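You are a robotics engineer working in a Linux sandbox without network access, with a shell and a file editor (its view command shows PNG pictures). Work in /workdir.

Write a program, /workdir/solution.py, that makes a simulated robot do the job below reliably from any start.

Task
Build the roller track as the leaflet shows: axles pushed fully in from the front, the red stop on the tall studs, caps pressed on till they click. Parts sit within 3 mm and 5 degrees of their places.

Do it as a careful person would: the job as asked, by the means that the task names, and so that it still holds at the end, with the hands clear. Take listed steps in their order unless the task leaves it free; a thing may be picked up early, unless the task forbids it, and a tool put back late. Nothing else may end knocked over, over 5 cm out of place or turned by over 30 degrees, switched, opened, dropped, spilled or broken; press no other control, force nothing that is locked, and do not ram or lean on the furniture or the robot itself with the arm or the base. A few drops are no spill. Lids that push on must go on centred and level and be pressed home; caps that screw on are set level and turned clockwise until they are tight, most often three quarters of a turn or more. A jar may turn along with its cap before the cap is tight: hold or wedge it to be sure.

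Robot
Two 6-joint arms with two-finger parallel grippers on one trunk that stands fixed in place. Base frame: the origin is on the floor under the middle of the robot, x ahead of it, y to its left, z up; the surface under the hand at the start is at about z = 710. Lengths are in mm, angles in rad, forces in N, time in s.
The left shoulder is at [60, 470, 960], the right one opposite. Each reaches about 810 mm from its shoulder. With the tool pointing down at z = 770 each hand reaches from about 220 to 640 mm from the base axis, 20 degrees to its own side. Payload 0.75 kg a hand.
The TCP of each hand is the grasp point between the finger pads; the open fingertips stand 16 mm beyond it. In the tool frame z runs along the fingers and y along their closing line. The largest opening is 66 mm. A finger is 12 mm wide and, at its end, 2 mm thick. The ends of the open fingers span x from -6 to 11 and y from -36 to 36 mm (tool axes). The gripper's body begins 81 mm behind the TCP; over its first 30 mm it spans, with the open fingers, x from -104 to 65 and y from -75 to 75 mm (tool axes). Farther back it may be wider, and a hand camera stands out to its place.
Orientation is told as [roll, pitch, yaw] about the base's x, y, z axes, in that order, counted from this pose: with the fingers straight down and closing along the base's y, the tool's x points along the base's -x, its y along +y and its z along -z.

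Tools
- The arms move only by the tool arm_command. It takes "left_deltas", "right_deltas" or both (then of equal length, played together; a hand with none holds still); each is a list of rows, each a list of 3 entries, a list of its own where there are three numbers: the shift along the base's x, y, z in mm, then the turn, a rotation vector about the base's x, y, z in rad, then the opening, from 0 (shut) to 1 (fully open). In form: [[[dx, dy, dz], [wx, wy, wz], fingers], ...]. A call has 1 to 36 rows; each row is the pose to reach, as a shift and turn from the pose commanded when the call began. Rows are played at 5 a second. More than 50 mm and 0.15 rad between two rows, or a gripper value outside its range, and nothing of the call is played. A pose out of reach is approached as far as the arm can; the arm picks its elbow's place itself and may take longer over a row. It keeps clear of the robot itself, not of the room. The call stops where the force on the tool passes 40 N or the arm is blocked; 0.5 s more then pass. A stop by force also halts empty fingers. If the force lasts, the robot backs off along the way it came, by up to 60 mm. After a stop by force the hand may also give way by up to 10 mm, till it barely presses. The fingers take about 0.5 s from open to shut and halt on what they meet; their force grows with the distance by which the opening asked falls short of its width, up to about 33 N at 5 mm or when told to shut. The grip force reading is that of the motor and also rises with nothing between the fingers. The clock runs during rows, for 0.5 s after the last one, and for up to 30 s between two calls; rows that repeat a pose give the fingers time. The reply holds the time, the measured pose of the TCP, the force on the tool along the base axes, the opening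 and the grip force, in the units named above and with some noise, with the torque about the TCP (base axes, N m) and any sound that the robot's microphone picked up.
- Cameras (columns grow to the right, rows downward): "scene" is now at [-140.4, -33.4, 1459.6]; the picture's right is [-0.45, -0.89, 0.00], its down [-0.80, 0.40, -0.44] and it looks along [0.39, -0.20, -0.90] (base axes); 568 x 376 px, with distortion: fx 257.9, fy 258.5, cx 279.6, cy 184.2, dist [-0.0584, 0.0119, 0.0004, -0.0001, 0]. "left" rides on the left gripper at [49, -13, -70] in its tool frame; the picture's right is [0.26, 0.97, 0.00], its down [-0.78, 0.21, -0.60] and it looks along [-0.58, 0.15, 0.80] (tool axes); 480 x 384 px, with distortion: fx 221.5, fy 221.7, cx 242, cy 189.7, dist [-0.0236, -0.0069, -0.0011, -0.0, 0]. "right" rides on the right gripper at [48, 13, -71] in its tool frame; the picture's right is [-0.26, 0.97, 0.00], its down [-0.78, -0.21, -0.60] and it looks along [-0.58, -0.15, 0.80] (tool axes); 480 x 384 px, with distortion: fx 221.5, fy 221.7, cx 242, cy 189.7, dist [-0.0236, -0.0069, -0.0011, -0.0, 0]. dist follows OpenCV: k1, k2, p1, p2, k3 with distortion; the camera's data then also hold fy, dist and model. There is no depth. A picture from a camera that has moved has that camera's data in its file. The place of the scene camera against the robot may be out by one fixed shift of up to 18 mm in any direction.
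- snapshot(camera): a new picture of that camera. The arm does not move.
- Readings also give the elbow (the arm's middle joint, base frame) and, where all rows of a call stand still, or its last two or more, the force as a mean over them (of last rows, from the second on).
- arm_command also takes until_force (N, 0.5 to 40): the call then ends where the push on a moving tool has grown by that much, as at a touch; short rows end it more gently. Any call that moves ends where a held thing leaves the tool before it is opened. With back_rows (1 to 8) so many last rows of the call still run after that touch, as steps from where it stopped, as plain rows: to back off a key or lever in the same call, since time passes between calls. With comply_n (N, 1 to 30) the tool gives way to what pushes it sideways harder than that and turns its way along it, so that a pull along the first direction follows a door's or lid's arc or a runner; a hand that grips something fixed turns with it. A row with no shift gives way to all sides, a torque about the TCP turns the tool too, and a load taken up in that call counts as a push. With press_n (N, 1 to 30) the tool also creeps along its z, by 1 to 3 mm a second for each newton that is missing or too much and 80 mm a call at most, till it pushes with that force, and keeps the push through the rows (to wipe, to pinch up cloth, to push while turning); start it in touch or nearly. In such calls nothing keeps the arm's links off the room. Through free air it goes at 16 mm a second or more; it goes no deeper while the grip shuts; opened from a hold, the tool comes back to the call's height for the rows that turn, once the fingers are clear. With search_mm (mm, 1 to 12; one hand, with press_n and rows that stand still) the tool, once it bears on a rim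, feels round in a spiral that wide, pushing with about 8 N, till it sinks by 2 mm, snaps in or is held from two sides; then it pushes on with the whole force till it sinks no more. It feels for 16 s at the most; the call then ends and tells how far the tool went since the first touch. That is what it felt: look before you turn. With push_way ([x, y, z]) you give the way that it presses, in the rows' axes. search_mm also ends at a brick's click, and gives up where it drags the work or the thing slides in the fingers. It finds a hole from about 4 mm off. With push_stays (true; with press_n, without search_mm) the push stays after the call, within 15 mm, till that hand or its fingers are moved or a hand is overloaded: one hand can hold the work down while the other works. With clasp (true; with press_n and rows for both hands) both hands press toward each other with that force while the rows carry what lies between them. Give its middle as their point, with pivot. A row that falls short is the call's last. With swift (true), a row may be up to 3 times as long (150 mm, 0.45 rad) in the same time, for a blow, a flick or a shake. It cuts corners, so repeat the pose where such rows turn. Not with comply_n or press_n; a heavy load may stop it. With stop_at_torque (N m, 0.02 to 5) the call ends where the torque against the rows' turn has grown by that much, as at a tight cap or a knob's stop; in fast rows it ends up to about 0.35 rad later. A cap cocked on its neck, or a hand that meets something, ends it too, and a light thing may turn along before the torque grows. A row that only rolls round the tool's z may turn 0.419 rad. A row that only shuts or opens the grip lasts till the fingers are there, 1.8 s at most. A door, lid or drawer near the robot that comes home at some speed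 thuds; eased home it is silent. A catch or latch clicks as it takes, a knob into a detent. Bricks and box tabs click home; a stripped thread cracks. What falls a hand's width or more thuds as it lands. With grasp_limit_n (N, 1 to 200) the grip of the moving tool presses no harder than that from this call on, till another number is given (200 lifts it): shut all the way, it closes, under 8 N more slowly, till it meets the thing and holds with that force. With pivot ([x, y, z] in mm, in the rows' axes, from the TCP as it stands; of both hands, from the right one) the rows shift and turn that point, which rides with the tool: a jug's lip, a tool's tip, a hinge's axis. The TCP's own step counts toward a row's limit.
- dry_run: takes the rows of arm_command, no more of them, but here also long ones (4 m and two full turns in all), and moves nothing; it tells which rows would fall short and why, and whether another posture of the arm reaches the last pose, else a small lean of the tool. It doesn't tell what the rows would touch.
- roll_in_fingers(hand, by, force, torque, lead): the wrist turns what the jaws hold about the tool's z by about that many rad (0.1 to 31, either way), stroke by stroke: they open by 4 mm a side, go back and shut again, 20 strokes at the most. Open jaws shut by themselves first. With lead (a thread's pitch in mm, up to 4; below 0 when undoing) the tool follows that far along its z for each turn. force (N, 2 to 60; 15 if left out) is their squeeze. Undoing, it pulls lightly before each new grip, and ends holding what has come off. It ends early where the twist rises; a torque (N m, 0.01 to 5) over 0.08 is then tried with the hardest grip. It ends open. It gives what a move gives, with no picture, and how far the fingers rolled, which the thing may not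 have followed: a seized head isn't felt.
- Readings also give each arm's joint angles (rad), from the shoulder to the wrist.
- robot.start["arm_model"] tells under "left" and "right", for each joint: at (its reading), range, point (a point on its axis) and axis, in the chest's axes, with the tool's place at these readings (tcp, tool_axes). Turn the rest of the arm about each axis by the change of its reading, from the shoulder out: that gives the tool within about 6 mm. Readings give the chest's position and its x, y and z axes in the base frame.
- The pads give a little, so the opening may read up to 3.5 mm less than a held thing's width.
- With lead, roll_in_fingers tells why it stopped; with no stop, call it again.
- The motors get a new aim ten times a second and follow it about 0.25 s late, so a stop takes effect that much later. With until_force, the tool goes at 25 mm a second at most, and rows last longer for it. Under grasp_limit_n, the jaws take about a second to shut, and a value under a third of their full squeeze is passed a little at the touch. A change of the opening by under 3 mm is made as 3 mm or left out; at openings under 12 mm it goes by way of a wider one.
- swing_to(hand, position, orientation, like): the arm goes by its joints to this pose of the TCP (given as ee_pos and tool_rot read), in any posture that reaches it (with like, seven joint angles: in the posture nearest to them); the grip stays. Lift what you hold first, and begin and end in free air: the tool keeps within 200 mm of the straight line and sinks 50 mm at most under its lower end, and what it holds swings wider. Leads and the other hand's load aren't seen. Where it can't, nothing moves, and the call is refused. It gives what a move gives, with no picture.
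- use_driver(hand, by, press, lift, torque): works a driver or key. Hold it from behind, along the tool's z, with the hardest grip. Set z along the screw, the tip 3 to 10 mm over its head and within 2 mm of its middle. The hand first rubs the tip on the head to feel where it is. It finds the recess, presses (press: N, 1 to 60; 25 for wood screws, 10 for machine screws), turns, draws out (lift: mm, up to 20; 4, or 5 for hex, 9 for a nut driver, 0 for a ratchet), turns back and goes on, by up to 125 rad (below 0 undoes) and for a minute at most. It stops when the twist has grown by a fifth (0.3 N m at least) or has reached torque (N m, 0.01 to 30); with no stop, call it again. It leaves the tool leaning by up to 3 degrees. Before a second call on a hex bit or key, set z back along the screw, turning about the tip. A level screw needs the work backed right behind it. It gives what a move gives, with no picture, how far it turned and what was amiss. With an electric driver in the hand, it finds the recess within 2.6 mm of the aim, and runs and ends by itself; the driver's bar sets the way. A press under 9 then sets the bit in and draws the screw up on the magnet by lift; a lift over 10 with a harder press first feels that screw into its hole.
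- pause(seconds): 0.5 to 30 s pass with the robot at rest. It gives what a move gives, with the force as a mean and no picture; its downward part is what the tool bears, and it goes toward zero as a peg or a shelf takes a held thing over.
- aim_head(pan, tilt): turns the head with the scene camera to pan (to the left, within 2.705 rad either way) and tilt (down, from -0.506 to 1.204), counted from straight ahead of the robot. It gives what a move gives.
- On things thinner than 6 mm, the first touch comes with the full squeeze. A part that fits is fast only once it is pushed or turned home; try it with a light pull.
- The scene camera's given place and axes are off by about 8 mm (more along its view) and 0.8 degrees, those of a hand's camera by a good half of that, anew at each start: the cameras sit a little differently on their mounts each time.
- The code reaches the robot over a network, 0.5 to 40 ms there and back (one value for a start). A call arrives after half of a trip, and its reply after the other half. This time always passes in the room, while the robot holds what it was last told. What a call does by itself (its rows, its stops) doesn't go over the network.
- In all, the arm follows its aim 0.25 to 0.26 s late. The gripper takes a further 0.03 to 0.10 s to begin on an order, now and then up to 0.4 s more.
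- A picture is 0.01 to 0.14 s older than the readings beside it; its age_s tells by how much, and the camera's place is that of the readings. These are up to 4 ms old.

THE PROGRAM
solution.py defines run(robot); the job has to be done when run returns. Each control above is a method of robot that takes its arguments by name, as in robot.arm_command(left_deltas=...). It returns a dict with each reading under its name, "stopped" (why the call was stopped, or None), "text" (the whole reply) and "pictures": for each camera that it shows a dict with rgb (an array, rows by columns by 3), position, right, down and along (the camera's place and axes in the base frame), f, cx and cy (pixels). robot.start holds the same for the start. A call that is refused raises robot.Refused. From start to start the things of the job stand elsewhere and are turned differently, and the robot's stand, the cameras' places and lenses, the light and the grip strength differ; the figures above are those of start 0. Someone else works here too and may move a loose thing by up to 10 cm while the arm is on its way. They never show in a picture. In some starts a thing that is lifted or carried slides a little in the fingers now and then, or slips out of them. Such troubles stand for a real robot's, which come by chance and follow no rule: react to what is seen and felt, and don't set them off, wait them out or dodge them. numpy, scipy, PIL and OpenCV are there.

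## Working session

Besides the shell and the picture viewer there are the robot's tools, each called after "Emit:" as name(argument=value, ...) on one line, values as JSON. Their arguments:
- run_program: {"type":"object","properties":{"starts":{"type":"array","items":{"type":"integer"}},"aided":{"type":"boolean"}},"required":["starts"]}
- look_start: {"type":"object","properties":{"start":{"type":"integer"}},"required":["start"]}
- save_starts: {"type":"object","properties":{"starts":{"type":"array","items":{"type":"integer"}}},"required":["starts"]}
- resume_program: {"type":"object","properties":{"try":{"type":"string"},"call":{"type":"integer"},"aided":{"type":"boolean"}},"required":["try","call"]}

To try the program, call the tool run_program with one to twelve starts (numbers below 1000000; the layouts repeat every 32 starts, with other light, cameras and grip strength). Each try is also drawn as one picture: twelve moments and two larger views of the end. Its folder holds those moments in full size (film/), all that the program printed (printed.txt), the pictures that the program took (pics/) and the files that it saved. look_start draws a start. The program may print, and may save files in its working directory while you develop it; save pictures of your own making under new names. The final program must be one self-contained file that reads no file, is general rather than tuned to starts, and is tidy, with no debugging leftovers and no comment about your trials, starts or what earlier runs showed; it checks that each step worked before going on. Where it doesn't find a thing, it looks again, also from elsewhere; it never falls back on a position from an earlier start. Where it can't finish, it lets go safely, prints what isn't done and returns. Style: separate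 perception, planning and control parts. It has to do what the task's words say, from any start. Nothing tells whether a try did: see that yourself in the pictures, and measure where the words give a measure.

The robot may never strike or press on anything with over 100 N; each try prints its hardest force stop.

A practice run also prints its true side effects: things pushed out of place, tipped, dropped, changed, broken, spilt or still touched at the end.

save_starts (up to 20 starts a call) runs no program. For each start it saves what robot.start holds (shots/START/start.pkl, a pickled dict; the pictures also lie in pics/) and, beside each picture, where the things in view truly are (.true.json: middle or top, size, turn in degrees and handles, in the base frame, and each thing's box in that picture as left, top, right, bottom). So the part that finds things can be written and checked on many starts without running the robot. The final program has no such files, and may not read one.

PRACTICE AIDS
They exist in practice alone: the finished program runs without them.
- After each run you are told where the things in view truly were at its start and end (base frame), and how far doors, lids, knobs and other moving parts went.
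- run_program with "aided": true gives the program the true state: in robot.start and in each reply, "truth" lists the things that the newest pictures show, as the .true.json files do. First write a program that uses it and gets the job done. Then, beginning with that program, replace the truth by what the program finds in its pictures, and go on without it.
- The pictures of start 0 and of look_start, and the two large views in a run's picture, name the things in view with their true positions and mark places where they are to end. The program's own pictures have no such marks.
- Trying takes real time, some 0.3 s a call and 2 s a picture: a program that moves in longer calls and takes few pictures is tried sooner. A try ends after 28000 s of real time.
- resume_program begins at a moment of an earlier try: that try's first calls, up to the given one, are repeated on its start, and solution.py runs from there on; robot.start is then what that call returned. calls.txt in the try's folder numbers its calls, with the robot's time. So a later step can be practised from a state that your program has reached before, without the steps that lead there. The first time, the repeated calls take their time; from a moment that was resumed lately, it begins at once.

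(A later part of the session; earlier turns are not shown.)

```bash
cd /workdir; cat src/a_math.py src/c_model.py src/e_chain.py src/h_space.py
```

```text
from collections import namedtuple
from itertools import product, takewhile

import cv2
import numpy as np
from scipy.linalg import block_diag
from scipy.spatial import ConvexHull, cKDTree
from scipy.spatial.transform import Rotation

cv2.setNumThreads(1)
X, Y, Z = np.eye(3)
DEG = np.pi / 180


def norm(v):
    return float(np.linalg.norm(v))


def unit(v):
    return np.asarray(v, float) / norm(v)


def rot(w):
    """Rotation matrix of a rotation vector."""
    return cv2.Rodrigues(np.asarray(w, float))[0]


def rotvec(r):
    return Rotation.from_matrix(r).as_rotvec()


def pose(p=(0, 0, 0), r=None):
    t = np.eye(4)
    t[:3, 3] = p
    if r is not None:
        t[:3, :3] = r
    return t


def inv(t):
    return pose(-t[:3, 3] @ t[:3, :3], t[:3, :3].T)


def apply(t, points):
    return np.asarray(points, float) @ t[:3, :3].T + t[:3, 3]


def nudged(t, step):
    """The pose shifted by step[:3] and turned about its own origin by step[3:], in its parent's axes."""
    return pose(t[:3, 3] + step[:3], rot(step[3:]) @ t[:3, :3])


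def shifted(t, shift):
    return pose(t[:3, 3] + shift, t[:3, :3])


def gap(goal, t):
    """The step for which nudged(t, step) is the goal."""
    return np.r_[goal[:3, 3] - t[:3, 3], rotvec(goal[:3, :3] @ t[:3, :3].T)]


def spread(mm, deg):
    """Covariance of a pose from its standard deviations."""
    return np.diag(np.r_[np.ones(3) * mm, np.ones(3) * deg * DEG] ** 2)
from b_solids import *

# The kit's frame has its origin on the board under the middle of the base plate; x to the back, y to the left.
TABLE_TOP, PLATE_TOP, RAIL_TOP, STOP_TOP = -12, 12, 54, 76
STUD_X, STUD_Y, STUD_OVERHANG = 48, 143.1, 10.2
SLOTS = (np.arange(6) - 2.5) * 42
AXLE_HEIGHT, SHAFT_RADIUS = 42.2, 3.4
BOARD = box((-204.6, 119.2), (-350, 350), (TABLE_TOP, 0), "board", True)
RUNNERS = [pose((x, y, 15)) for x in (-129.5, -17.5) for y in (200, 258, 316)]
SADDLES = [pose((x, y, 12.3)) for x in (-114, 38) for y in (-215, -265, -315)]
# The fingers in the tool's frame: the x of their middle, the z of their ends, and their widest opening.
FINGER_X, FINGER_END, WIDEST = 3.5, 16, 66


def kit_solids():
    solids = [BOARD, box((-62, 62), (-159.5, 159.5), (0, PLATE_TOP), "plate", True)]
    for x in (-STUD_X, STUD_X):
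        for y, top in ((STUD_Y, RAIL_TOP), (-STUD_Y, STOP_TOP)):
            solids.append(turned(Z, [(PLATE_TOP, 3), (top + STUD_OVERHANG, 3)], (x, y, 0), "steel", False))
    for x in (-24, 24):
        solids.append(box((x - 2.85, x + 2.85), (-131, 131), (PLATE_TOP, 25.8), "black", True))
        for y in np.arange(-3, 4) * 42:
            solids.append(Solid([(x + a * 2.85, y + b * half, z) for a in (-1, 1) for b in (-1, 1)
                                 for half, z in ((5.05, 25.8), (5.05, 42.5), (1, 47.1))], "black"))
    for x, y, _ in (runner[:3, 3] for runner in RUNNERS):
        solids.append(box((x - 32, x + 32), (y - 13, y + 13), (0, 3.5), "wood"))
    for x, y, _ in (saddle[:3, 3] for saddle in SADDLES):
        solids += [box((x + at - 4, x + at + 4), (y - 9.5, y + 9.5), (0, 11), "wood") for at in (-35, 42)]
    return solids


def room_solids():
    """The table, the leaflet on its stand, and the back of the table, which the hands keep out of."""
    leaflet = [(x, y, z) for y in (-212, 212) for x, z in ((126, TABLE_TOP), (280, 256), (325, TABLE_TOP))]
    return [box((-400, 600), (-600, 900), (-60, TABLE_TOP), "other"), Solid(leaflet, "other", False),
            box((150, 600), (370, 900), (TABLE_TOP, 300), "other")]


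def finger_solids(side):
    """One finger, with its pad at y = 0."""
    tip = [(x, y, FINGER_END) for x in (-4.9, 4.9) for y in (0, 1.8)]
    wedge = tip + [(19.5, 5, -33.6), (15.4, 24.5, -36), (-23.3, 5, -36), (-23.3, 20, -36)]
    knuckle = [(x, y, z) for y in (7, 23.5)
               for x, z in ((17, -34), (27, -45), (28, -55), (22, -66), (16, -85), (-20, -85), (-24, -36))]
    return [Solid(np.multiply(corners, (1, side, 1)) + FINGER_X * X, "finger", corners is wedge)
            for corners in (wedge, knuckle)]


def hand_solids():
    """The slide that carries the fingers, the motor behind it, and the bracket."""
    return [box((-30, 32), (-75, 75), (-111, -81), "other"), box((-32, 32), (-32, 32), (-200, -111), "other"),
            box((-104, -32), (-34, 34), (-155, -100), "other")]


def camera_solid():
    return box((32, 66), (-24, 24), (-98, -66), "other")


class Kind:
    """A kind of part: its shape, how it rests, how it is gripped, and the points that have to line up with its seat."""

    def __init__(self, name, count, solids, rest, width, closing, grips, depth, keys, axis=None):
        self.name, self.count, self.solids, self.axis = name, count, solids, axis
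        self.rest, self.width, self.length = rest, width, max((s.high - s.low).max() for s in solids)
        self.closing, self.grips, self.depth = closing, np.array(grips, float), depth
        self.keys = np.array(keys, float)
        self.filled = [solid for solid in solids if solid.colour != "hole"]
        self.skin = np.vstack([solid.skin(8) for solid in self.filled])


RAIL = Kind("rail", 2, [box((-7, 7), (-155, 155), (-21, 21), "blue", True)]
            + [hole(Z, 3.5, (0, y, 21)) for y in (-STUD_Y, STUD_Y)]
            + [hole(X, 4, (x, y, AXLE_HEIGHT - PLATE_TOP - 21)) for x in (-7, 7) for y in SLOTS],
            rest=pose(21 * Z), width=14, closing=X, grips=[(0, 0, 10)], depth=12,
            keys=[(0, -STUD_Y, -21), (0, STUD_Y, -21)])
STOP = Kind("stop", 1, [box((-10, 10), (-59, 59), (-11, 11), "red", True)]
            + [hole(Z, 3.5, (0, y, 11)) for y in (-STUD_X, STUD_X)],
            rest=pose(11 * Z), width=20, closing=X, grips=[(0, y, 3) for y in (0, -20, 20, -35, 35, -48, 48)], depth=8,
            keys=[(0, -STUD_X, -11), (0, STUD_X, -11)])
ROLLER = Kind("roller", 6, [turned(X, [(-40, 15), (40, 15)], (0, 0, 0), "orange")]
              + [hole(X, 4.2, (x, 0, 0)) for x in (-40, 40)],
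              rest=pose(15 * Z), width=30, closing=Y, grips=[(0, 0, 0)], depth=5.5, keys=[(-40, 0, 0), (40, 0, 0)], axis=X)
AXLE = Kind("axle", 6, [turned(X, [(-63.5, 8), (-51.4, 8)], (0, 0, 0), "black"),
                        turned(X, [(-51.4, SHAFT_RADIUS), (60.5, SHAFT_RADIUS), (63.5, 1.5)], (0, 0, 0), "steel")],
            rest=pose(5.8 * Z, rot(2.45 * DEG * Y)), width=16, closing=Y, grips=[(-59, 0, 0)], depth=6,
            keys=[(63.5, 0, 0), (0, 0, 0)], axis=X)
CAP = Kind("cap", 4, [turned(Z, [(-8.5, 9), (6, 9), (8.5, 6.5)], (0, 0, 0), "yellow")],
           rest=pose(8.5 * Z), width=18, closing=Y, grips=[(0, 0, 1)], depth=5, keys=[(0, 0, -8.5)], axis=Z)
KINDS = (ROLLER, RAIL, STOP, CAP, AXLE)
from d_vision import *

JOINTS = [0, 1, 3, 4, 5, 6]


def turns(axis, angles):
    """Rotation matrices about the y (1) or z (2) axis, for an array of angles."""
    i, j = (axis + 1) % 3, (axis + 2) % 3
    r = np.zeros(np.shape(angles) + (3, 3))
    r[..., axis, axis] = 1
    r[..., i, i] = r[..., j, j] = np.cos(angles)
    r[..., j, i] = np.sin(angles)
    r[..., i, j] = -r[..., j, i]
    return r


class Chain:
    """Kinematics of an arm with waist, shoulder, elbow and a roll-pitch-roll wrist, in the base frame."""

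    AXES = (2, 1, 1, 2, 1, 2)

    def __init__(self, model, chest):
        at, points, axes = (np.array(model[key])[JOINTS] for key in ("at", "point", "axis"))
        tool = pose(model["tcp"] + chest, Rotation.from_matrix(np.array(model["tool_axes"]).T).as_matrix())
        corners = np.vstack([points[[1, 2, 4]] + chest, tool[:3, 3]])
        self.shoulder, self.lengths = corners[0], np.linalg.norm(np.diff(corners, axis=0), axis=1)
        self.limits = np.array(model["range"])[JOINTS]
        self.signs, self.zeros = np.ones(6), np.zeros(6)
        angles = self._angles(tool)
        self.signs = np.sign((self.links(angles)[1] * axes).sum(1))
        self.zeros = angles - self.signs * at

    def links(self, q):
        """For one or many postures: shoulder, elbow, wrist and TCP; the joints' axes; the tool's rotation."""
        angles = self.signs * np.asarray(q) + self.zeros
        r, axes, directions = np.eye(3), [], []
        for k, axis in enumerate(self.AXES):
            r = r @ turns(axis, angles[..., k])
            axes.append(r[..., axis] * self.signs[k])
            if axis == 1:
                directions.append(r[..., 2])
        steps = np.stack([0 * directions[0]] + directions, -2) * np.r_[0, self.lengths][:, None]
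        return self.shoulder + steps.cumsum(-2), np.stack(axes, -2), r

    def pose(self, q):
        corners, _, r = self.links(q)
        return pose(corners[3], r)

    def jacobian(self, q):
        corners, axes, _ = self.links(q)
        return np.vstack([np.cross(axes, corners[3] - corners[[0, 0, 1, 2, 2, 2]]).T, axes.T])

    def loads(self, q):
        """The torque that the arm's own weight puts on each joint, roughly, in N m."""
        corners, axes, _ = self.links(q)
        middles = (corners[:-1] + corners[1:]) / 2
        moments = [np.cross((middles[k:] - corners[k]).sum(0), -0.008 * Z) for k in (0, 0, 1, 2, 2, 2)]
        return (np.array(moments) * axes).sum(1)

    def _angles(self, tool):
        upper, fore, hand = self.lengths
        wrist = tool[:3, 3] - hand * tool[:3, 2] - self.shoulder
        cosine = (wrist @ wrist - upper ** 2 - fore ** 2) / (2 * upper * fore)
        if abs(cosine) > 1:
            return None
        waist, elbow = np.arctan2(wrist[1], wrist[0]), np.arccos(cosine)
        lift = np.arctan2(norm(wrist[:2]), wrist[2]) - np.arctan2(fore * np.sin(elbow), upper + fore * cosine)
        r = (turns(2, waist) @ turns(1, lift + elbow)).T @ tool[:3, :3]
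        return np.array([waist, lift, elbow, np.arctan2(r[1, 2], r[0, 2]), np.arccos(np.clip(r[2, 2], -1, 1)),
                         np.arctan2(r[2, 1], -r[2, 0])])

    def solve(self, tool):
        """The posture with the elbow up and the wrist bent down that gives this pose; None out of reach."""
        angles = self._angles(tool)
        if angles is not None:
            return (self.signs * (angles - self.zeros) + np.pi) % (2 * np.pi) - np.pi
        return None
from g_scene import *

BODY_SKIN = np.vstack([solid.shell(4, 14) for solid in hand_solids() + [camera_solid()]])
FINGER_SKIN = np.vstack([solid.skin(spacing) for solid, spacing in zip(finger_solids(1), (4, 10))])
# The robot's own platform, in the base frame, with the distance that the arms keep from it.
PLATFORM = box((-300, 183), (-700, 700), (600, 848), "other")
ARM_MARGIN = 35
FULL_STRETCH = 603


def hand_skin(opening):
    finger = FINGER_SKIN + opening / 2 * Y
    return np.vstack([BODY_SKIN, finger, finger * (1, -1, 1)])


def forearm_skin(hand, q):
    elbow, wrist = apply(hand.stand, hand.chain.links(hand.true_angles(q))[0][1:3])
    return (np.linspace(elbow, wrist, 10)[:, None] + 38 * np.vstack([np.eye(3), -np.eye(3)])).reshape(-1, 3)


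class Obstacles:
    """Solids to be kept clear of, each given with its pose and a margin."""

    def __init__(self, entries):
        self.entries = [(solid, inv(t), margin) for solid, t, margin in entries]
        self.low = np.array([apply(t, solid.corners).min(0) - margin for solid, t, margin in entries])
        self.high = np.array([apply(t, solid.corners).max(0) + margin for solid, t, margin in entries])

    def clearance(self, points, enough):
        """The least distance of the points beyond the margins, if that is less than enough."""
        near = (self.low < points.max(0) + enough) & (self.high > points.min(0) - enough)
        for k in np.flatnonzero(near.all(1)):
            close = points[((points > self.low[k] - enough) & (points < self.high[k] + enough)).all(1)]
            if len(close):
                solid, to_solid, margin = self.entries[k]
                enough = min(enough, solid.clearance(apply(to_solid, close)).min() - margin)
                if enough < -2:
                    break
        return enough


def arm_entries(hand):
    entries = [(solid, body.world, ARM_MARGIN) for body in hand.bodies for solid in body.solids]
    return entries + [(Solid(forearm_skin(hand, hand.q), "other", False), np.eye(4), ARM_MARGIN)]


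class Space:
    """Where one hand can go among the things of the scene, but for those ignored, and the given entries."""

    def __init__(self, scene, hand, entries=(), ignored=()):
        bodies = [scene.kit, scene.room] + [p for p in scene.parts if p not in ignored and p.parent is not hand]
        self.hand, self.whim = hand, scene.whim
        self.obstacles = Obstacles([(solid, body.world, 0) for body in bodies for solid in body.solids
                                    if solid.colour != "hole"] + [(PLATFORM, hand.stand, -12), *entries])

    def leeway(self, q):
        """How far the joints are from their limits, at the least."""
        return ((q[:, None] - self.hand.chain.limits) * (1, -1)).min()

    def posture(self, tool):
        """The posture for this pose, if it is clear of the joints' limits and of a straight elbow or wrist."""
        q = self.hand.posture(tool)
        if q is None or self.leeway(q) < 0 or self.stretch(q) > FULL_STRETCH or abs(q[3]) > 1.9 or abs(q[4]) < 0.15:
            return None
        return q

    def stretch(self, q):
        corners = self.hand.chain.links(q)[0]
        return norm(corners[2] - corners[0])

    def effort(self, q):
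        """How awkward a posture is: stretched, leaning, twisted, near a limit, or with a nearly straight wrist."""
        tilt, stretch = np.arccos(np.clip(-self.hand.chain.links(q)[2][2, 2], -1, 1)), self.stretch(q)
        terms = [(stretch - 480) / 40, (stretch - 585) / 3, tilt / (25 * DEG), abs(q[5]) / 2.5, (abs(q[5]) - 2.8) * 20,
                 (0.1 - self.leeway(q)) * 40, (0.4 - abs(q[4])) * 12]
        return (np.maximum(terms, 0) ** 2).sum()

    def clearance(self, q, skin, enough=20):
        """How clear the arm is in this posture, with skin as the points that go with the tool."""
        points = np.vstack([apply(self.hand.place(q), skin), forearm_skin(self.hand, q)])
        platform = PLATFORM.clearance(apply(self.hand.chain.pose(q), skin)).min()
        return self.obstacles.clearance(points, enough if platform > 12 else min(enough, 1 + platform / 4))

    def withdrawn(self, q, up, back):
        """The posture with the tool higher, and nearer to the shoulder."""
        tool = self.hand.place(q)
        way = unit((apply(self.hand.stand, self.hand.chain.shoulder) - tool[:3, 3]) * (1, 1, 0))
        return self.posture(shifted(tool, up * Z + back * way))

    def between(self, a, b, mm, rad):
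        """Postures on the line from a to b, so close that the tool moves about so far from one to the next."""
        poses = [self.hand.chain.pose(q) for q in np.linspace(a, b, 5)]
        steps = np.abs([gap(t, before) for before, t in zip(poses, poses[1:])])
        count = 4 * max(np.linalg.norm(steps[:, :3], axis=1).max() / mm, np.linalg.norm(steps[:, 3:], axis=1).max() / rad)
        return list(np.linspace(a, b, int(count) + 2)[1:])

    def route(self, goal, skin, margin=15):
        """The corners of a clear way to the goal posture; None if there is none."""
        start = self.hand.q
        ends = [(q, self.hand.place(q)[:3, 3], self.clearance(q, skin, margin) - 1.5) for q in (start, goal)]

        def clear(a, b):
            for q in self.between(a, b, 16, 0.1):
                at = self.hand.place(q)[:3, 3]
                needed = min([margin] + [least + 0.15 * norm(at - end) for _, end, least in ends])
                if self.clearance(q, skin, margin) < needed:
                    return False
            return True

        lifts = [(0, 0), (30, 0), (60, 15), (100, 40), (60, 100), (150, 100), (220, 160)]
        firsts, lasts = ([self.withdrawn(q, *lift) if any(lift) else q for lift in lifts] for q in (start, goal))
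        firsts = [(k, q) for k, q in enumerate(firsts) if q is not None and (not k or clear(start, q))]
        lasts = [(k, q) for k, q in enumerate(lasts) if q is not None and (not k or clear(q, goal))]
        for (_, first), (_, last) in sorted(product(firsts, lasts), key=lambda p: p[0][0] ** 2 + p[1][0] ** 2):
            if clear(first, last):
                return [first, last, goal]
        return None
```

```bash
cd /workdir; cat src/j_arm.py src/k_robot.py
```

```text
from i_plan import *


class Arm:
    """Drives one hand. Its joints rest short of their aims, by their sag and friction; the aims make up for that."""

    STIFFNESS = np.array([500, 265, 370, 100, 170, 100])

    def __init__(self, robot, scene, hand):
        self.robot, self.scene, self.hand = robot, scene, hand
        self.aim, self.opening, self.synced = hand.q.copy(), WIDEST, False
        self.way, self.bias = np.ones(6), np.zeros((2, 6))
        self.reply, self.clicks = robot.start, 0

    @property
    def force(self):
        """The force with which the tool presses, in the kit's axes."""
        return -self.hand.stand[:3, :3] @ self.reply[self.hand.side + "_contact_force"]

    def lead(self, q, way):
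        """How far the aims lie from the joints when these have just moved the given ways (1 or -1)."""
        loads = self.hand.chain.loads(q)
        sag = loads * [0, 3.5, 1.8, 8, 8, 0] + [0, 0.5, 0, 0, 0, 0]
        friction = np.array([2.3, 4 + 2.2 * abs(loads[1]), 5, 3.5, 3.5, 3.5])
        return (way * friction - sag) / 1000 + np.where(way > 0, *self.bias)

    def take(self, reply, aim):
        """Notes the reply to a command that was to end at this aim."""
        self.reply, self.aim = reply, aim
        heard = [line for line in reply["text"].splitlines() if line.startswith("heard")]
        self.clicks += any("snap" in line or "click" in line for line in heard)
        if reply["stopped"]:
            self.aim, self.synced = np.array(reply[self.hand.side + "_joint angles"])[JOINTS], False
            self.scene.jolt(2)
        self.scene.read(reply)
        if reply["stopped"]:
            raise Trouble(f"the {self.hand.side} arm was stopped: {reply['stopped']}")

    def swing(self, q):
        """Sets the aim outright, in free air."""
        tool = self.hand.chain.pose(q)
        angles = Rotation.from_matrix(tool[:3, :3] * (-1, 1, -1)).as_euler("xyz")
        self.synced = True
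        self.take(self.robot.swing_to(hand=self.hand.side, position=tool[:3, 3].tolist(), orientation=angles.tolist(),
                                      like=np.insert(q, 2, 0).tolist()), q)

    def play(self, aims):
        """Sends the joints' aims, one for each row unless they lie far apart."""
        fine, aims = [], list(np.clip(aims, *(self.hand.chain.limits + (0.004, -0.004)).T))
        for before, aim in zip([self.aim] + aims, aims):
            step = gap(self.hand.chain.pose(aim), self.hand.chain.pose(before))
            fine += list(np.linspace(before, aim, int(max(norm(step[:3]) / 44, norm(step[3:]) / 0.135)) + 2)[1:])
        for at in range(0, len(fine), 36):
            start, chunk = self.hand.chain.pose(self.aim), fine[at:at + 36]
            steps = [gap(self.hand.chain.pose(aim), start).tolist() for aim in chunk]
            rows = [[step[:3], step[3:], self.opening / WIDEST] for step in steps]
            self.take(self.robot.arm_command(**{self.hand.side + "_deltas": rows}), chunk[-1])

    def follow(self, postures, free=True):
        """Moves through postures, one for each row. In free air, how far they are missed is learnt."""
        aims, before = [], self.hand.q
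        for q in postures:
            moving = np.abs(q - before) > 0.0012
            self.way, before = np.where(moving, np.sign(q - before), self.way), np.where(moving, q, before)
            aims.append(q + self.lead(q, self.way))
        self.play(aims)
        if free and self.synced:
            miss = np.clip(postures[-1] - self.hand.q, -0.01, 0.01)
            self.bias += miss * np.where([self.way > 0, self.way < 0], 0.25, 0.12)

    def line(self, tool, shares):
        """The postures at these shares of the straight way to a pose."""
        step = gap(tool, self.hand.local)
        postures = [self.hand.posture(nudged(self.hand.local, step * share)) for share in shares]
        if any(q is None for q in postures) or np.abs(np.diff([self.hand.q] + postures, axis=0)).max() > 1:
            raise Trouble("a place is out of reach")
        return np.array(postures)

    def move(self, tool, speed=20, free=True):
        """Moves the tool straight to a pose, by so many mm a row at the most."""
        step = gap(tool, self.hand.local)
        count = int(max(norm(step[:3]) / speed, norm(step[3:]) / (0.005 * speed))) + 1
        self.follow(self.line(tool, np.arange(1, count + 1) / count), free)

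    def sway(self, way, mouth):
        """Two joint steps that move the points at a mouth by 1 mm across the way. They spare the sticky shoulder."""
        hand, across = self.hand, np.linalg.svd([way])[2][1:].T
        jacobian = np.kron(np.eye(2), hand.stand[:3, :3]) @ hand.chain.jacobian(hand.q)
        rows = [(np.eye(3) - 0.7 * np.outer(way, way)) @ (jacobian[:3] + np.cross(jacobian[3:].T, lever).T)
                for lever in np.array(mouth.points + mouth.pivots) - hand.local[:3, 3]]
        wanted = np.vstack([across] * len(mouth.points) + [0 * across] * (len(mouth.pivots) + 2))
        return np.linalg.lstsq(np.vstack(rows + [np.diag([25, 3000, 25, 15, 15, 15])]), wanted, rcond=None)[0].T

    def feel(self, tool, way, mouth, radius):
        """Moves the tool slowly to a pose, circling at first, so that what it holds slips off the rim of a mouth."""
        rows = np.arange(1, 37)
        angles, radii = rows * np.pi / 3, radius * np.interp(rows, (0, 2, 30, 33), (0, 1, 1, 0))
        circles = (radii * [np.cos(angles), np.sin(angles)]).T @ self.sway(way, mouth)
        self.follow(self.line(tool, np.interp(rows, (0, 2, 30, 36), (0, 0.15, 0.62, 1))) + circles, False)

    def grip(self, opening):
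        self.opening = float(np.clip(opening, 0, WIDEST))
        self.play([self.aim])

    def push(self, tool, force):
        """Aims at a pose and beyond it, so far that the tool would press there with this force."""
        q = self.line(tool, [1])[0]
        give = self.hand.chain.jacobian(q)[:3].T @ (force @ self.hand.stand[:3, :3]) / 1000 / self.STIFFNESS
        self.way = np.where(give > 0, 1.0, -1.0)
        self.play(list(np.linspace(self.aim, q + give + self.lead(q, np.clip(give / 0.004, -1, 1)), 4)[1:]))

    def bear(self, tool, way, limit):
        """Presses ever harder along the way, and not across it, till a click, the limit, or the pose is well passed."""
        tool = shifted(self.hand.local, way * ((tool - self.hand.local)[:3, 3] @ way))
        asked, clicks = np.zeros(3), self.clicks
        for count in range(16):
            felt = self.force @ way
            beyond = (self.hand.local - tool)[:3, 3] @ way
            print("   bear", asked, self.force, round(beyond, 1), self.clicks - clicks)  # dev
            if self.clicks > clicks or beyond > 4 or count and felt >= limit:
                break
            asked += way * np.clip(limit - felt, 2, 6) - (0.4 if count else 0) * (self.force - felt * way)
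            self.push(tool, asked)
from j_arm import *


class Worker:
    """Both arms and the cameras together: going places, looking, taking hold and letting go."""

    def __init__(self, robot):
        self.robot, self.scene = robot, Scene(robot)
        self.arms = [Arm(robot, self.scene, hand) for hand in self.scene.hands]

    def arm_of(self, hand):
        return self.arms[self.scene.hands.index(hand)]

    def other(self, arm):
        return self.arms[1 - self.arms.index(arm)]

    def skin(self, arm):
        part = self.scene.load(arm.hand)
        held = [] if part is None else [apply(part.local, part.kind.skin)]
        return np.vstack([hand_skin(arm.hand.opening)] + held)

    def space(self, arm):
        return Space(self.scene, arm.hand, arm_entries(self.other(arm).hand))

    def rest_posture(self, arm):
        return arm.hand.chain.solve(pose((330, 340 if arm is self.arms[0] else -420, 1010), np.diag([-1.0, 1, -1])))

    def try_travel(self, arm, goal):
        """Goes to a posture by a clear way, if there is one."""
        space, skin = self.space(arm), self.skin(arm)
        corners = space.route(goal, skin) if space.clearance(goal, skin, 1) > 0 else None
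        if corners is None:
            return False
        postures = []
        for a, b in zip([arm.hand.q] + corners, corners):
            if np.abs(a - b).max() > 1e-6:
                line = space.between(a, b, 25, 0.085)
                share = np.arange(1, len(line) + 1) / len(line)
                postures += [a + (b - a) * s for s in share * share * (3 - 2 * share)]
        if postures:
            arm.follow(postures)
        if not arm.synced:
            arm.swing(arm.aim)
        return True

    def travel(self, arm, goal):
        """Goes to a posture, sending the other arm to its rest if that is in the way."""
        if goal is not None and not self.try_travel(arm, goal):
            self.try_travel(self.other(arm), self.rest_posture(self.other(arm)))
            goal = goal if self.try_travel(arm, goal) else None
        if goal is None:
            raise Trouble("no clear way was found")

    def make_room(self, arm, tools):
        """Sends the other arm to its rest if it is in the way of the hand at any of these poses."""
        other, skin = self.other(arm), self.skin(arm)
        obstacles = Obstacles(arm_entries(other.hand))
        if any(obstacles.clearance(apply(tool, skin), 5) < 5 for tool in tools):
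            self.try_travel(other, self.rest_posture(other))

    def open_hand(self, arm):
        if arm.opening < WIDEST:
            arm.grip(WIDEST)

    def back_off(self, arm):
        """Draws an empty hand back from whatever it is close to, and opens it."""
        if self.scene.load(arm.hand) is None:
            for _ in range(3):
                if self.space(arm).clearance(arm.hand.q, hand_skin(WIDEST), 8) < 8:
                    arm.move(shifted(arm.hand.local @ pose(-18 * Z), 6 * Z), 10, False)
            self.open_hand(arm)

    def survey(self):
        """Finds the kit and its parts, and how each arm and camera really stands."""
        scene = self.scene
        shots = [[Picture(hand.lens, hand.camera)] for hand in scene.hands]
        for arm, pictures in zip(self.arms, shots):
            arm.swing(self.rest_posture(arm))
            pictures.append(scene.shoot(arm.hand))
        for pan in (None, -0.4, 0, -0.8, 0.4):
            if pan is not None:
                self.robot.aim_head(pan=pan, tilt=1.0)
            if scene.overview():
                break
        else:
            raise Trouble("the kit was not found")
        for arm, pictures, side in zip(self.arms, shots, (1, -1)):
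            hand, known = arm.hand, False
            for target, distance in (((-50, 90), 330), ((-40, 230), 260), ((-60, 60), 250)):
                space = self.space(arm)
                options = views(space, np.array([target[0], target[1] * side, 0]), (distance, distance + 60), (50, 65))
                if not any(space.clearance(q, self.skin(arm), 50) >= 50 and self.try_travel(arm, q) for _, q in options):
                    continue
                if known:
                    scene.look([hand], (10, 6, 4, 3, 2))
                else:
                    scene.pictures = [scene.shoot(hand)]
                    pictures += scene.pictures
                    known = scene.mount_camera(hand, pictures) and scene.register(hand, pictures[-1], 0.65)
                if known:
                    scene.audit()
                    scene.take_stock((ROLLER, RAIL, STOP, CAP), scene.pictures)
                    scene.check_saddles(scene.pictures)
            if not known:
                raise Trouble(f"the {hand.side} camera did not find the kit")
            self.travel(arm, self.rest_posture(arm))
        for kind in KINDS:
            self.search(kind)

    def view(self, target, distances, elevations=(50, 70)):
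        """Looks at a place from above, with whichever empty hand does that best; tells whether one could."""
        options = [(cost, arm, q) for arm in self.arms if self.scene.load(arm.hand) is None
                   for cost, q in views(self.space(arm), np.asarray(target, float), distances, elevations)]
        for _, arm, q in sorted(options, key=lambda option: option[0])[:60]:
            if Space(self.scene, arm.hand).clearance(q, hand_skin(WIDEST), 45) >= 45:
                self.open_hand(arm)
                self.make_room(arm, [arm.hand.place(q)])
                if self.try_travel(arm, q):
                    self.scene.look([arm.hand], (10, 6, 4, 3, 2))
                    self.scene.audit()
                    return True
        return False

    def search(self, kind):
        """Looks over the board from one place after another, till no part of this kind is missing."""
        scene = self.scene
        last = scene.last_seen.get(kind.name, np.eye(4))[:3, 3] * (1, 1, 0)
        places = sorted(product((-150, 40), (-280, -100, 100, 280), (0,)), key=lambda place: norm(place - last))
        for place, distance in [(last, 290)] + [(place, 240) for place in places]:
            if scene.missing(kind) and self.view(place, (distance, distance + 50, distance + 100)):
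                scene.take_stock((kind,), scene.pictures)

    def verify(self, part):
        """Takes a close look at a part, and forgets it if it isn't to be found there."""
        part.cov, part.built = part.cov + spread(2, 2), False
        if self.view(part.world[:3, 3], (170, 210, 260, 320)) and part in self.scene.parts and self.scene.missed(part):
            if not self.scene.relocate(part, spread(6, 8)):
                self.scene.lose(part)

    def follow_up(self, part, planned):
        """Makes sure that a part to be picked still lies about where it was when the pick was planned."""
        print("target", part.kind.name, "%d/%.2f" % self.scene.fit.support([part]), gap(part.world, planned)[:3])  # dev
        if not self.scene.seen(part) and not self.scene.relocate(part, spread((8, 8, 1), (1, 1, 8))):
            self.scene.lose(part)
            raise Trouble(f"the {part.kind.name} is no longer where it was")
        if np.abs(part.keys - apply(planned, part.kind.keys)).max() > 9:
            raise Trouble(f"the {part.kind.name} has moved")

    def pick(self, part, transfer, way_out):
        arm, kind, planned = self.arm_of(transfer.hand), part.kind, part.world
        relative = inv(planned) @ transfer.picked

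        def tool(back):
            return part.world @ relative @ transfer.grip @ pose(-back * Z)

        self.open_hand(arm)
        self.make_room(arm, [tool(0), tool(30)])
        self.travel(arm, arm.hand.posture(tool(55)))
        part.cov = part.cov + spread((1.5, 1.5, 0.2), (0.2, 0.2, 1))
        self.scene.look([arm.hand], (8, 5, 3, 2))
        self.follow_up(part, planned)
        arm.move(tool(28))
        self.scene.look([arm.hand])
        self.follow_up(part, planned)
        arm.opening = kind.width + REACH_PLAY
        for back, speed in ((6, 10), (0, 6)):
            arm.move(tool(back), speed)
            self.scene.look([arm.hand])
            print("close", "%d/%.2f" % self.scene.fit.support([part]), gap(arm.hand.local, tool(back))[:3])  # dev
        arm.grip(0)
        if abs(arm.hand.opening - kind.width + 1) > 4:
            arm.grip(kind.width + REACH_PLAY)
            raise Trouble(f"the fingers missed the {kind.name}")
        part.attach(arm.hand, part.world @ relative)
        arm.move(shifted(arm.hand.local, way_out), 10, False)
        self.look_at_load(arm, [arm.hand], (8, 5, 3, 2), 1.5)
        return arm

    def point_at(self, hand, tool, way, stroke):
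        """Brings shut fingertips to just before the start of a push that goes so far along the way, to a pose."""
        arm, start = self.arm_of(hand), shifted(tool, -way * (stroke + 14))
        arm.grip(0)
        self.make_room(arm, [tool, start])
        self.travel(arm, hand.posture(start))
        self.scene.look(self.scene.hands, (8, 5, 3, 2))
        for _ in range(3):
            arm.move(shifted(tool, -way * (stroke + 5)), 6)
            self.scene.look(self.scene.hands)
            if norm(np.cross((hand.local - tool)[:3, 3], way)) < 2:
                break
        return arm

    def shove(self, part):
        """Pushes a bar that lies too close to something out into the open; tells whether there was a way to."""
        if plan := plan_shove(self.scene, part):
            hand, tool, end = plan
            shift = (end - part.world)[:3, 3]
            print("shove", hand.side, part.world[:3, 3], shift)  # dev
            arm = self.point_at(hand, tool, unit(shift), norm(shift))
            arm.move(tool, 6, False)
            part.local = end
            self.back_off(arm)
            self.verify(part)
            self.search(part.kind)
        return plan is not None

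    def look_at_load(self, arm, hands, windows=(5, 3, 2), sliding=0.5):
        """Looks, and seeks the held part anew if it isn't where the fingers had it."""
        part = self.scene.load(arm.hand)
        self.scene.look(hands, windows, sliding)
        if self.scene.missed(part) and not part.firm:
            self.scene.relocate(part, part.sliding(6))

    def watch(self, arm, goal, elevations=ANY_HEIGHT):
        """Brings the other hand's camera to where it sees the held part best on its way to the goal."""
        part, watcher, hand = self.scene.load(arm.hand), self.other(arm), arm.hand
        entries, now = arm_entries(hand), hand.q
        hand.set(arm.line(goal @ inv(part.local), [1])[0], hand.opening)
        entries += arm_entries(hand)
        hand.set(now, hand.opening)
        self.open_hand(watcher)
        options = plan_view(self.scene, Space(self.scene, watcher.hand, entries), part, [hand], elevations)
        return any(self.try_travel(watcher, q) for q in options)

    def examine(self, arm, t):
        """Shows the held part, near a pose, to the other hand's camera from two ways, to learn how it is held."""
        part = self.scene.load(arm.hand)
        q = plan_showing(Space(self.scene, arm.hand), self.other(arm).hand, part, t)
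        if q is not None:
            self.make_room(arm, [arm.hand.place(q)])
            self.travel(arm, q)
        part.cov = part.sliding(2) + part.about_pads(spread(0.3, 1.5))
        for elevations in (FROM_THE_SIDE, FROM_ABOVE):
            if self.watch(arm, part.world, elevations):
                self.look_at_load(arm, self.scene.hands, (8, 5, 3, 2), 0.2)
                print("examined", "%d/%.2f" % self.scene.fit.support([part], self.scene.pictures[1 - self.arms.index(arm)]), self.other(arm).hand.camera.world[:3, 3] - part.keys[0], apply(part.local, part.kind.keys[0]))  # dev
        part.firm = self.scene.seen(part)

    def let_down(self, arm):
        """Lowers the held part onto whatever lies under it, and lets go."""
        space, skin, tool = self.space(arm), self.skin(arm), arm.hand.local
        while (q := space.posture(shifted(tool, -3 * Z))) is not None and space.clearance(q, skin, 2) > 0:
            tool = shifted(tool, -3 * Z)
        arm.move(tool, 8, False)
        self.release(arm)

    def release(self, arm, fall=0):
        """Lets go of the held part, which may then slide down by so much."""
        part = self.scene.load(arm.hand)
        arm.grip(part.kind.width + RELEASE_PLAY)
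        part.detach()
        part.local = shifted(part.local, -fall * Z)
        arm.move(arm.hand.local @ pose(-30 * Z), 10)
        self.open_hand(arm)
        self.scene.look(self.scene.hands)
        if self.scene.missed(part) or fall > 4:
            self.scene.relocate(part, spread((4, 4, 4 + fall / 2), 5))
```

```bash
cd /workdir; cat src/l_job.py; cat src/f_hand.py; cat /tmp/bash_jobs.1000/2b373ce3cc46/stdout
```

```text
from k_robot import *

ATTEMPTS = 8


class Job(Worker):
    """Builds the track in the leaflet's order."""

    def __init__(self, robot):
        super().__init__(robot)
        self.clicks_before = {}

    @property
    def clicks(self):
        return sum(arm.clicks for arm in self.arms)

    @property
    def carrier(self):
        return next((arm for arm in self.arms if self.scene.load(arm.hand)), None)

    def misfit(self, part, goal, way):
        offsets = part.keys - apply(goal, part.kind.keys)
        print("keys", offsets.ravel())  # dev
        return lag_and_aside(offsets, way)

    def approach(self, arm, seat):
        """Brings the held part before a seat, under the other hand's eye; gives the pose that it is to end in."""
        part = self.scene.load(arm.hand)
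        for count in range(4):
            grip = inv(part.local)
            cost, goal = seat.best(Space(self.scene, arm.hand), part.kind, grip, start=arm.hand.q)
            print("approach", round(cost, 1))  # dev
            if goal is None:
                return None
            before = shifted(goal, -seat.stroke * seat.way)
            if part.kind is AXLE and seat.mouths and count == 0:
                part.firm = False
                self.examine(arm, before)
                continue
            self.make_room(arm, [goal @ grip, before @ grip])
            self.travel(arm, arm.hand.posture(before @ grip))
            self.watch(arm, goal)
            self.look_at_load(arm, self.scene.hands, (8, 5, 3, 2), 1.5)
            if np.abs(apply(grip @ part.local, part.kind.keys) - part.kind.keys).max() < 5:
                break
        return goal

    def carry(self, arm, target, way, inside):
        """Moves the held part to a pose, in free air or inside a seat, and looks; gives its misfit."""
        part = self.scene.load(arm.hand)
        arm.move(target @ inv(part.local), 8 if inside else 6, not inside)
        self.look_at_load(arm, self.scene.hands)
        return self.misfit(part, target, way)

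    def enter(self, arm, seat, goal, mouth, blocks):
        """Lines the held part up with a mouth and feels it in, more widely after each block; tells if it went in."""
        part, way, inside = self.scene.load(arm.hand), seat.way, mouth is not seat.mouths[0]
        if not inside:
            goal = shifted(goal, np.cross(way, self.scene.random.normal(0, 0.4 * min(blocks, 3), 3)))
            for before in (7, 3, 3, 3, 3):
                lag, aside = self.carry(arm, shifted(goal, -(mouth.before + before) * way), way, False)
                if before < 4 and aside < 1.6 and abs(lag) < 2:
                    break
        else:
            self.advance(arm, seat, goal, mouth.before + 3)
        target = shifted(goal, -(mouth.before - 6.5) * way)
        arm.feel(target @ inv(part.local), way, mouth, 1.7 + 0.5 * min(blocks, 3))
        self.look_at_load(arm, self.scene.hands, sliding=1)
        return self.misfit(part, target, way)[0] < 2.8

    def advance(self, arm, seat, goal, end):
        """Slides the held part, in growing steps, till so far before the goal or a stall; gives the way that is left."""
        part, way = self.scene.load(arm.hand), seat.way
        left = self.misfit(part, goal, way)[0] - end
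        for step in (8, 16, 40, 40, 40):
            if abs(left) < 2:
                break
            wanted = left - np.clip(left, -step, step)
            left = wanted + self.carry(arm, shifted(goal, -(end + wanted) * way), way, True)[0]
            if abs(left - wanted) > 4.5 or wanted == 0 and step > 8 and left < 3:
                break
        return left

    def thread(self, arm, seat, goal):
        """Takes the held part from before a seat through its mouths and to the goal."""
        part, ends = self.scene.load(arm.hand), [mouth.before + 3 for mouth in seat.mouths[1:]] + [0]
        for mouth, end in zip(seat.mouths, ends):
            for blocks in range(2 if part.firm and mouth is seat.mouths[0] else 4):
                if self.enter(arm, seat, goal, mouth, blocks + self.scene.setbacks // 2):
                    if self.advance(arm, seat, goal, end) < (5 if end else seat.glide):
                        break
                print("BLOCKED", part.kind.name, mouth.before, blocks, arm.force)  # dev
                self.scene.jolt(0.5)
            else:
                raise Trouble(f"the {part.kind.name} would not go in")
        if not seat.mouths and self.advance(arm, seat, goal, 0) > seat.glide:
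            raise Trouble(f"the {part.kind.name} would not go down")

    def withdraw(self, arm, seat, goal):
        """Takes the held part back out of a seat; if it is stuck there, lets go of it."""
        try:
            self.look_at_load(arm, self.scene.hands, (8, 5, 3, 2), 1.5)
            stuck = self.advance(arm, seat, goal, seat.stroke) < -16
        except Trouble:
            stuck = seat.lag(self.scene.load(arm.hand)) < seat.stroke - 16 if self.carrier else False
        if stuck:
            self.release(arm)

    def insert(self, arm, seat, goal):
        """Sets the held part into the seat before it, and lets go."""
        try:
            self.thread(arm, seat, goal)
        except Trouble:
            if self.carrier:
                self.withdraw(arm, seat, goal)
            raise
        self.release(arm, max((self.scene.load(arm.hand).world - goal)[2, 3], 0) * -seat.way[2])

    def put_down(self, arm, wanted=None):
        """Sets the held part down: on the wanted spot, else on the handiest one, else where it came from."""
        part, space = self.scene.load(arm.hand), Space(self.scene, arm.hand)
        handiest = sorted(spots(self.scene, part.kind), key=lambda spot: spot.best(space, part.kind, inv(part.local))[0])
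        for spot in filter(None, [wanted, *handiest, Seat(part.origin)]):
            if (goal := self.approach(arm, spot)) is not None:
                self.insert(arm, spot, goal)
                return
        raise Trouble(f"there is no place to put the {part.kind.name} down")

    def fetch(self, kind, seat):
        """Gets a part into a hand that can take it to the seat; one that is in the seat's way comes first."""
        for _ in range(4):
            parts = self.scene.loose(kind)
            if not parts:
                raise Trouble(f"one {kind.name} can't be found")
            nearest = min(parts, key=lambda part: (seat.lag(part), norm((part.world - seat.pose)[:3, 3])))
            lag = seat.lag(nearest)
            in_the_way = lag < np.inf or norm((nearest.world - seat.pose)[:3, 3]) < 45
            parts = [nearest] if in_the_way else parts
            plan = plan_fetch(self.scene, parts, seat)
            if plan is None and kind is STOP and self.shove(nearest):
                continue
            if (plan := plan or plan_rescue(self.scene, parts)) is None:
                break
            part, transfer, spot = plan
            print("fetch", round(transfer.cost, 1), transfer.hand.side, part.world[:3, 3], spot and spot.pose[:3, 3])  # dev
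            arm = self.pick(part, transfer, 25 * Z if lag == np.inf else (lag - seat.stroke) * seat.way)
            if spot is None:
                return arm
            self.put_down(arm, spot)
        raise Trouble(f"no {kind.name} can be brought to its place")

    def seated(self, kind, seat):
        """The part that sits in this seat, if there is one."""
        for part in self.scene.parts:
            if part.kind is kind and part.parent is None and seat.lag(part) < seat.slack:
                part.built = True
                return part
        return None

    def place(self, kind, seat):
        """Puts a part into a seat, unless one is there; gives that part."""
        if self.carrier is None:
            self.search(kind)
            if part := self.seated(kind, seat):
                return part
        arm = self.carrier or self.fetch(kind, seat)
        part, goal = self.scene.load(arm.hand), self.approach(arm, seat)
        if goal is None:
            self.put_down(arm)
            raise Trouble(f"the {kind.name} needs another grip")
        self.insert(arm, seat, goal)
        print("placed", kind.name, "%d/%.2f" % self.scene.fit.support([part]), np.round(self.misfit(part, goal, seat.way), 1))  # dev
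        if self.scene.missed(part) or seat.lag(part) > seat.slack:
            self.verify(part)
        if not self.seated(kind, seat):
            raise Trouble(f"the {kind.name} did not stay in its place")
        return part

    def poise(self, part, seat, point):
        """Sets shut fingertips before a point of a part; gives the arm, and the tool's pose once the part is home."""
        lag = max(seat.lag(part) + seat.short, 0)
        hand, tool = plan_press(self.scene, part, seat.home, point, seat.way, lag + 14)
        if hand is None:
            raise Trouble(f"no hand can press on the {part.kind.name}")
        return self.point_at(hand, tool, seat.way, lag), tool

    def bring_forward(self):
        """Moves the caps that the rails would shut in to the front of the board, as far as that can be done."""
        if self.carrier:
            self.put_down(self.carrier)
        self.search(CAP)
        rails = [(RAIL.solids[0], rail_seat(x).home, 0) for x in (-STUD_X, STUD_X)]
        for cap in self.scene.loose(CAP):
            if not can_be_taken(self.scene, cap, cap.world, rails) and (plan := plan_rescue(self.scene, [cap])):
                _, transfer, spot = plan
                print("forward", cap.world[:3, 3], round(transfer.cost, 1), transfer.hand.side, spot.pose[:3, 3])  # dev
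                self.put_down(self.pick(cap, transfer, 25 * Z), spot)

    def rail(self, x):
        self.place(RAIL, rail_seat(x))

    def roller(self, y):
        self.place(ROLLER, roller_seat(self.scene, y))

    def axle(self, y):
        seat = axle_seat(self.scene, y)
        part = self.place(AXLE, seat)
        arm, tool = self.poise(part, seat, np.array([-63.5, 0, -5]))
        for beyond in (-1, 1.5):
            arm.move(shifted(tool, beyond * X), 4, False)
            print("pushed", gap(arm.hand.local, tool)[:3], arm.force)  # dev
        if (tool - arm.hand.local)[0, 3] > 4:
            arm.bear(tool, X, 15)
        lag = (tool - arm.hand.local)[0, 3]
        arm.move(shifted(arm.hand.local, -15 * X), 8, False)
        self.back_off(arm)
        part.local, part.cov = shifted(seat.home, -max(lag - 3, 0) * X), spread((2, 0.5, 0.5), 0.3)
        self.scene.look(self.scene.hands)
        print("home", "%d/%.2f" % self.scene.fit.support([part]), gap(part.world, seat.home)[:3])  # dev
        if not self.scene.seen(part) or seat.lag(part) + seat.short > 2:
            self.verify(part)
        if not self.seated(AXLE, seat) or seat.lag(part) + seat.short > 2:
            if seat.lag(part) > 3:
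                part.built = False
                self.fetch(AXLE, seat)
            raise Trouble("the axle would not go all the way in")

    def stop(self):
        self.place(STOP, stop_seat())

    def cap(self, x, y):
        seat, before = cap_seat(x, y), self.clicks_before.setdefault((x, y), self.clicks)
        part = self.place(CAP, seat)
        if self.clicks == before:
            arm, tool = self.poise(part, seat, 8.5 * Z)
            arm.move(shifted(tool, Z), 4, False)
            arm.bear(tool, -Z, 35)
            arm.move(shifted(arm.hand.local, 22 * Z), 8, False)
            part.local, part.cov = seat.home, spread(1, 1)
        if self.clicks == before:
            self.verify(part)
            raise Trouble("the cap did not click")

    def inspect(self):
        """Looks the track over from the front, and pushes home any axle that stands out."""
        for part in self.scene.built(AXLE):
            part.cov = part.cov + spread((1.5, 0.2, 0.2), 0.1)
        for y in SLOTS[1::3]:
            self.view((-55, y, AXLE_HEIGHT), (170, 210, 260))
        for y in SLOTS:
            seat = axle_seat(self.scene, y)
            print("final", np.round(min(seat.lag(part) for part in self.scene.built(AXLE)) + seat.short, 1))  # dev
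            if min(seat.lag(part) for part in self.scene.built(AXLE)) + seat.short > 2:
                self.axle(y)

    def retire(self):
        """Lets go of whatever is held, and takes both arms to their rests."""
        if self.carrier:
            (self.put_down if self.scene.setbacks < 3 else self.let_down)(self.carrier)
        for arm in self.arms:
            self.back_off(arm)
        for arm in self.arms:
            self.travel(arm, self.rest_posture(arm))

    def persist(self, step, *arguments):
        """Does a step; after a trouble, gets the hands clear and takes it up again. Gives the last trouble, if it fails."""
        for self.scene.setbacks in range(ATTEMPTS):
            try:
                for arm in self.arms if self.scene.setbacks else ():
                    self.back_off(arm)
                step(*arguments)
                return None
            except (Trouble, self.robot.Refused, np.linalg.LinAlgError) as trouble:
                print("TROUBLE", self.scene.setbacks, trouble)  # dev
                reason = str(trouble)
        return reason

    def stages(self):
        """Each stage as (its name, the kind of part that it adds, its step, the arguments of each of its turns)."""
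        return [("finding the parts", None, self.survey, [()]),
                ("bringing the caps within reach", None, self.bring_forward, [()]),
                ("the rails", RAIL, self.rail, [(STUD_X,), (-STUD_X,)]),
                ("the rollers", ROLLER, self.roller, [(y,) for y in SLOTS]),
                ("the axles", AXLE, self.axle, [(y,) for y in SLOTS]),
                ("the stop", STOP, self.stop, [()]),
                ("the caps", CAP, self.cap, [(x, y) for y in (-STUD_Y, STUD_Y) for x in (STUD_X, -STUD_X)]),
                ("the last check", None, self.inspect, [()])]

    def build(self):
        """Goes through the stages for as long as each part gets to its seat; gives what isn't done."""
        undone, stages = [], self.stages()
        for number, (name, kind, step, turns) in enumerate(stages):
            for count, arguments in enumerate(turns):
                if reason := self.persist(step, *arguments):
                    undone.append(f"{name} ({reason})")
                    if number == 0 or kind and len(self.scene.built(kind)) <= count:
                        return undone + [stage[0] for stage in stages[number + 1:]]
        return undone


def run(robot):
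    job = Job(robot)
    undone = job.build()
    if reason := job.persist(job.retire):
        undone.append(f"clearing the hands ({reason})")
    print("Not done: " + "; ".join(undone) if undone else "The roller track is built.")
from e_chain import *


class Hand(Frame):
    """Where a hand truly is in the kit's frame: what its joints read, put right by errors that pictures pin down.

    The errors are the pose of the arm's stand, the joints' zeros, their sag under load, the seat of the gripper,
    and a rest that wanders as the arm moves.
    """

    STAND, ZEROS, SAG, SEAT, WANDER = slice(0, 6), slice(6, 12), slice(12, 18), slice(18, 21), slice(21, 27)
    WANDERING = spread(0.6, 0.2)

    def __init__(self, side, start):
        joints = np.diag(np.r_[12, 8, 15, 35, 35, 40, 0.1, 0.5, 1.5, 4, 4, 0.1] ** 2 * 1e-6)
        cov = block_diag(spread((20, 20, 12), (0.3, 0.3, 1.2)), joints, np.diag([0.5, 0.5, 4]), self.WANDERING)
        super().__init__(np.eye(4), cov, solids=hand_solids() + [camera_solid()])
        self.prior = cov.copy()
        self.side, self.chain = side, Chain(start["arm_model"][side], np.array(start["chest position"]))
        self.base, self.errors, self.q, self.gain = np.eye(4), np.zeros(len(cov)), None, np.ones(3)
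        self.fingers = [Frame(np.eye(4), None, self, finger_solids(sign)) for sign in (-1, 1)]
        self.read(start)
        self.lens = start["pictures"][side]
        self.camera = Frame(inv(self.local) @ camera_pose(self.lens), spread(5, 0.4), self)

    @property
    def bodies(self):
        return [self] + self.fingers

    @property
    def stand(self):
        """The base frame as this arm has it, in the kit's frame."""
        return nudged(np.eye(4), self.errors[self.STAND]) @ self.base

    def read(self, reply):
        q = np.array(reply[self.side + "_joint angles"])[JOINTS]
        if self.q is not None:
            kept = np.ones(len(self.cov))
            kept[self.WANDER] = share = np.exp(-np.abs(q - self.q).sum() / 0.6)
            self.errors, self.cov = self.errors * kept, self.cov * np.outer(kept, kept)
            self.cov[self.WANDER, self.WANDER] += (1 - share ** 2) * self.WANDERING
        self.set(q, reply[self.side + "_grip_width"])

    def set(self, q, opening):
        self.q, self.opening, self.local = q, opening, self.place(q)
        for finger, sign in zip(self.fingers, (-1, 1)):
            finger.local = pose(sign * opening / 2 * Y)

    def true_angles(self, q):
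        return q + self.errors[self.ZEROS] + self.errors[self.SAG] * self.chain.loads(q)

    def place(self, q):
        """The tool's pose where the joints read q."""
        tool = self.stand @ self.chain.pose(self.true_angles(q)) @ pose(self.errors[self.SEAT])
        return nudged(tool, self.errors[self.WANDER])

    def posture(self, tool):
        """What the joints read with the tool at this pose; None out of reach."""
        tool = inv(self.stand) @ nudged(tool, -self.errors[self.WANDER]) @ pose(-self.errors[self.SEAT])
        q = self.chain.solve(tool)
        return None if q is None else 2 * q - self.true_angles(q)

    def freedom(self):
        stand = np.eye(6)
        stand[:3, 3:] = np.cross(self.local[:3, 3], np.eye(3))
        joints = np.kron(np.eye(2), self.stand[:3, :3]) @ self.chain.jacobian(self.true_angles(self.q))
        seat = np.vstack([self.local[:3, :3], np.zeros((3, 3))])
        return self, np.hstack([stand, joints, joints * self.chain.loads(self.q), seat, np.eye(6)])

    def nudge(self, step):
        self.errors = self.errors + step
        self.local = self.place(self.q)
```

```bash
cd /workdir; kill -- -$(cat /tmp/bash_jobs.1000/2b373ce3cc46/pid); sleep 1; cat /tmp/bash_jobs.1000/2b373ce3cc46/stdout | head -30; (timeout 200 python3 -u tmp/c2.py 2>&1 | cut -c1-260)
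```

```text
024s35:30 [ 79.9 176.6   8.4] right cost 10 lean 40 leeway 0.079 [ 0.7  1.1  0.9 -0.1  0.4  0.2] (np.float64(2.3), 'black') [-84.  -60.    8.5] 1s
024s73:30 [ 78.7 176.    8.2] None 1s
024s85:30 [ 79.1 176.    9. ] left cost 11 lean 41 leeway 0.058 [ 0.6  1.2  0.8  0.4  0.5 -0.5] (np.float64(3.7), 'orange') [-84.   60.    8.5] 1s
024s35:1300 [ 80.4 175.4   7.1] None 1s
85 [ 93.  165.5   8.5] left cost 19 lean 50 leeway 0.026 [ 0.6  1.2  0.9  0.8  0.3 -1. ] (np.float64(4.4), 'blue') [-135.   120.     8.5] 0s
0 [ 468.  -255.5] (77, 51) None None 52s
   [77. 51. 11.] right cost 96 lean 20 leeway 0.190 [0.3 1.  1.  0.3 1.3 1.8] (np.float64(-1.8), 'blue') [-135. -120.   11.] 14s
0 [ 468.  -255.5] (80, -40) r31 None 44s
0 [ 468.  -255.5] (103, 0) r2 None 1s
1 [ 418.  -104.5] (77, 51) None None 46s
   [77. 51. 11.] right cost 98 lean 20 leeway 0.107 [0.6 1.1 0.8 0.4 1.3 2.1] (np.float64(-1.8), 'blue') [-135.    0.   11.] 12s
```

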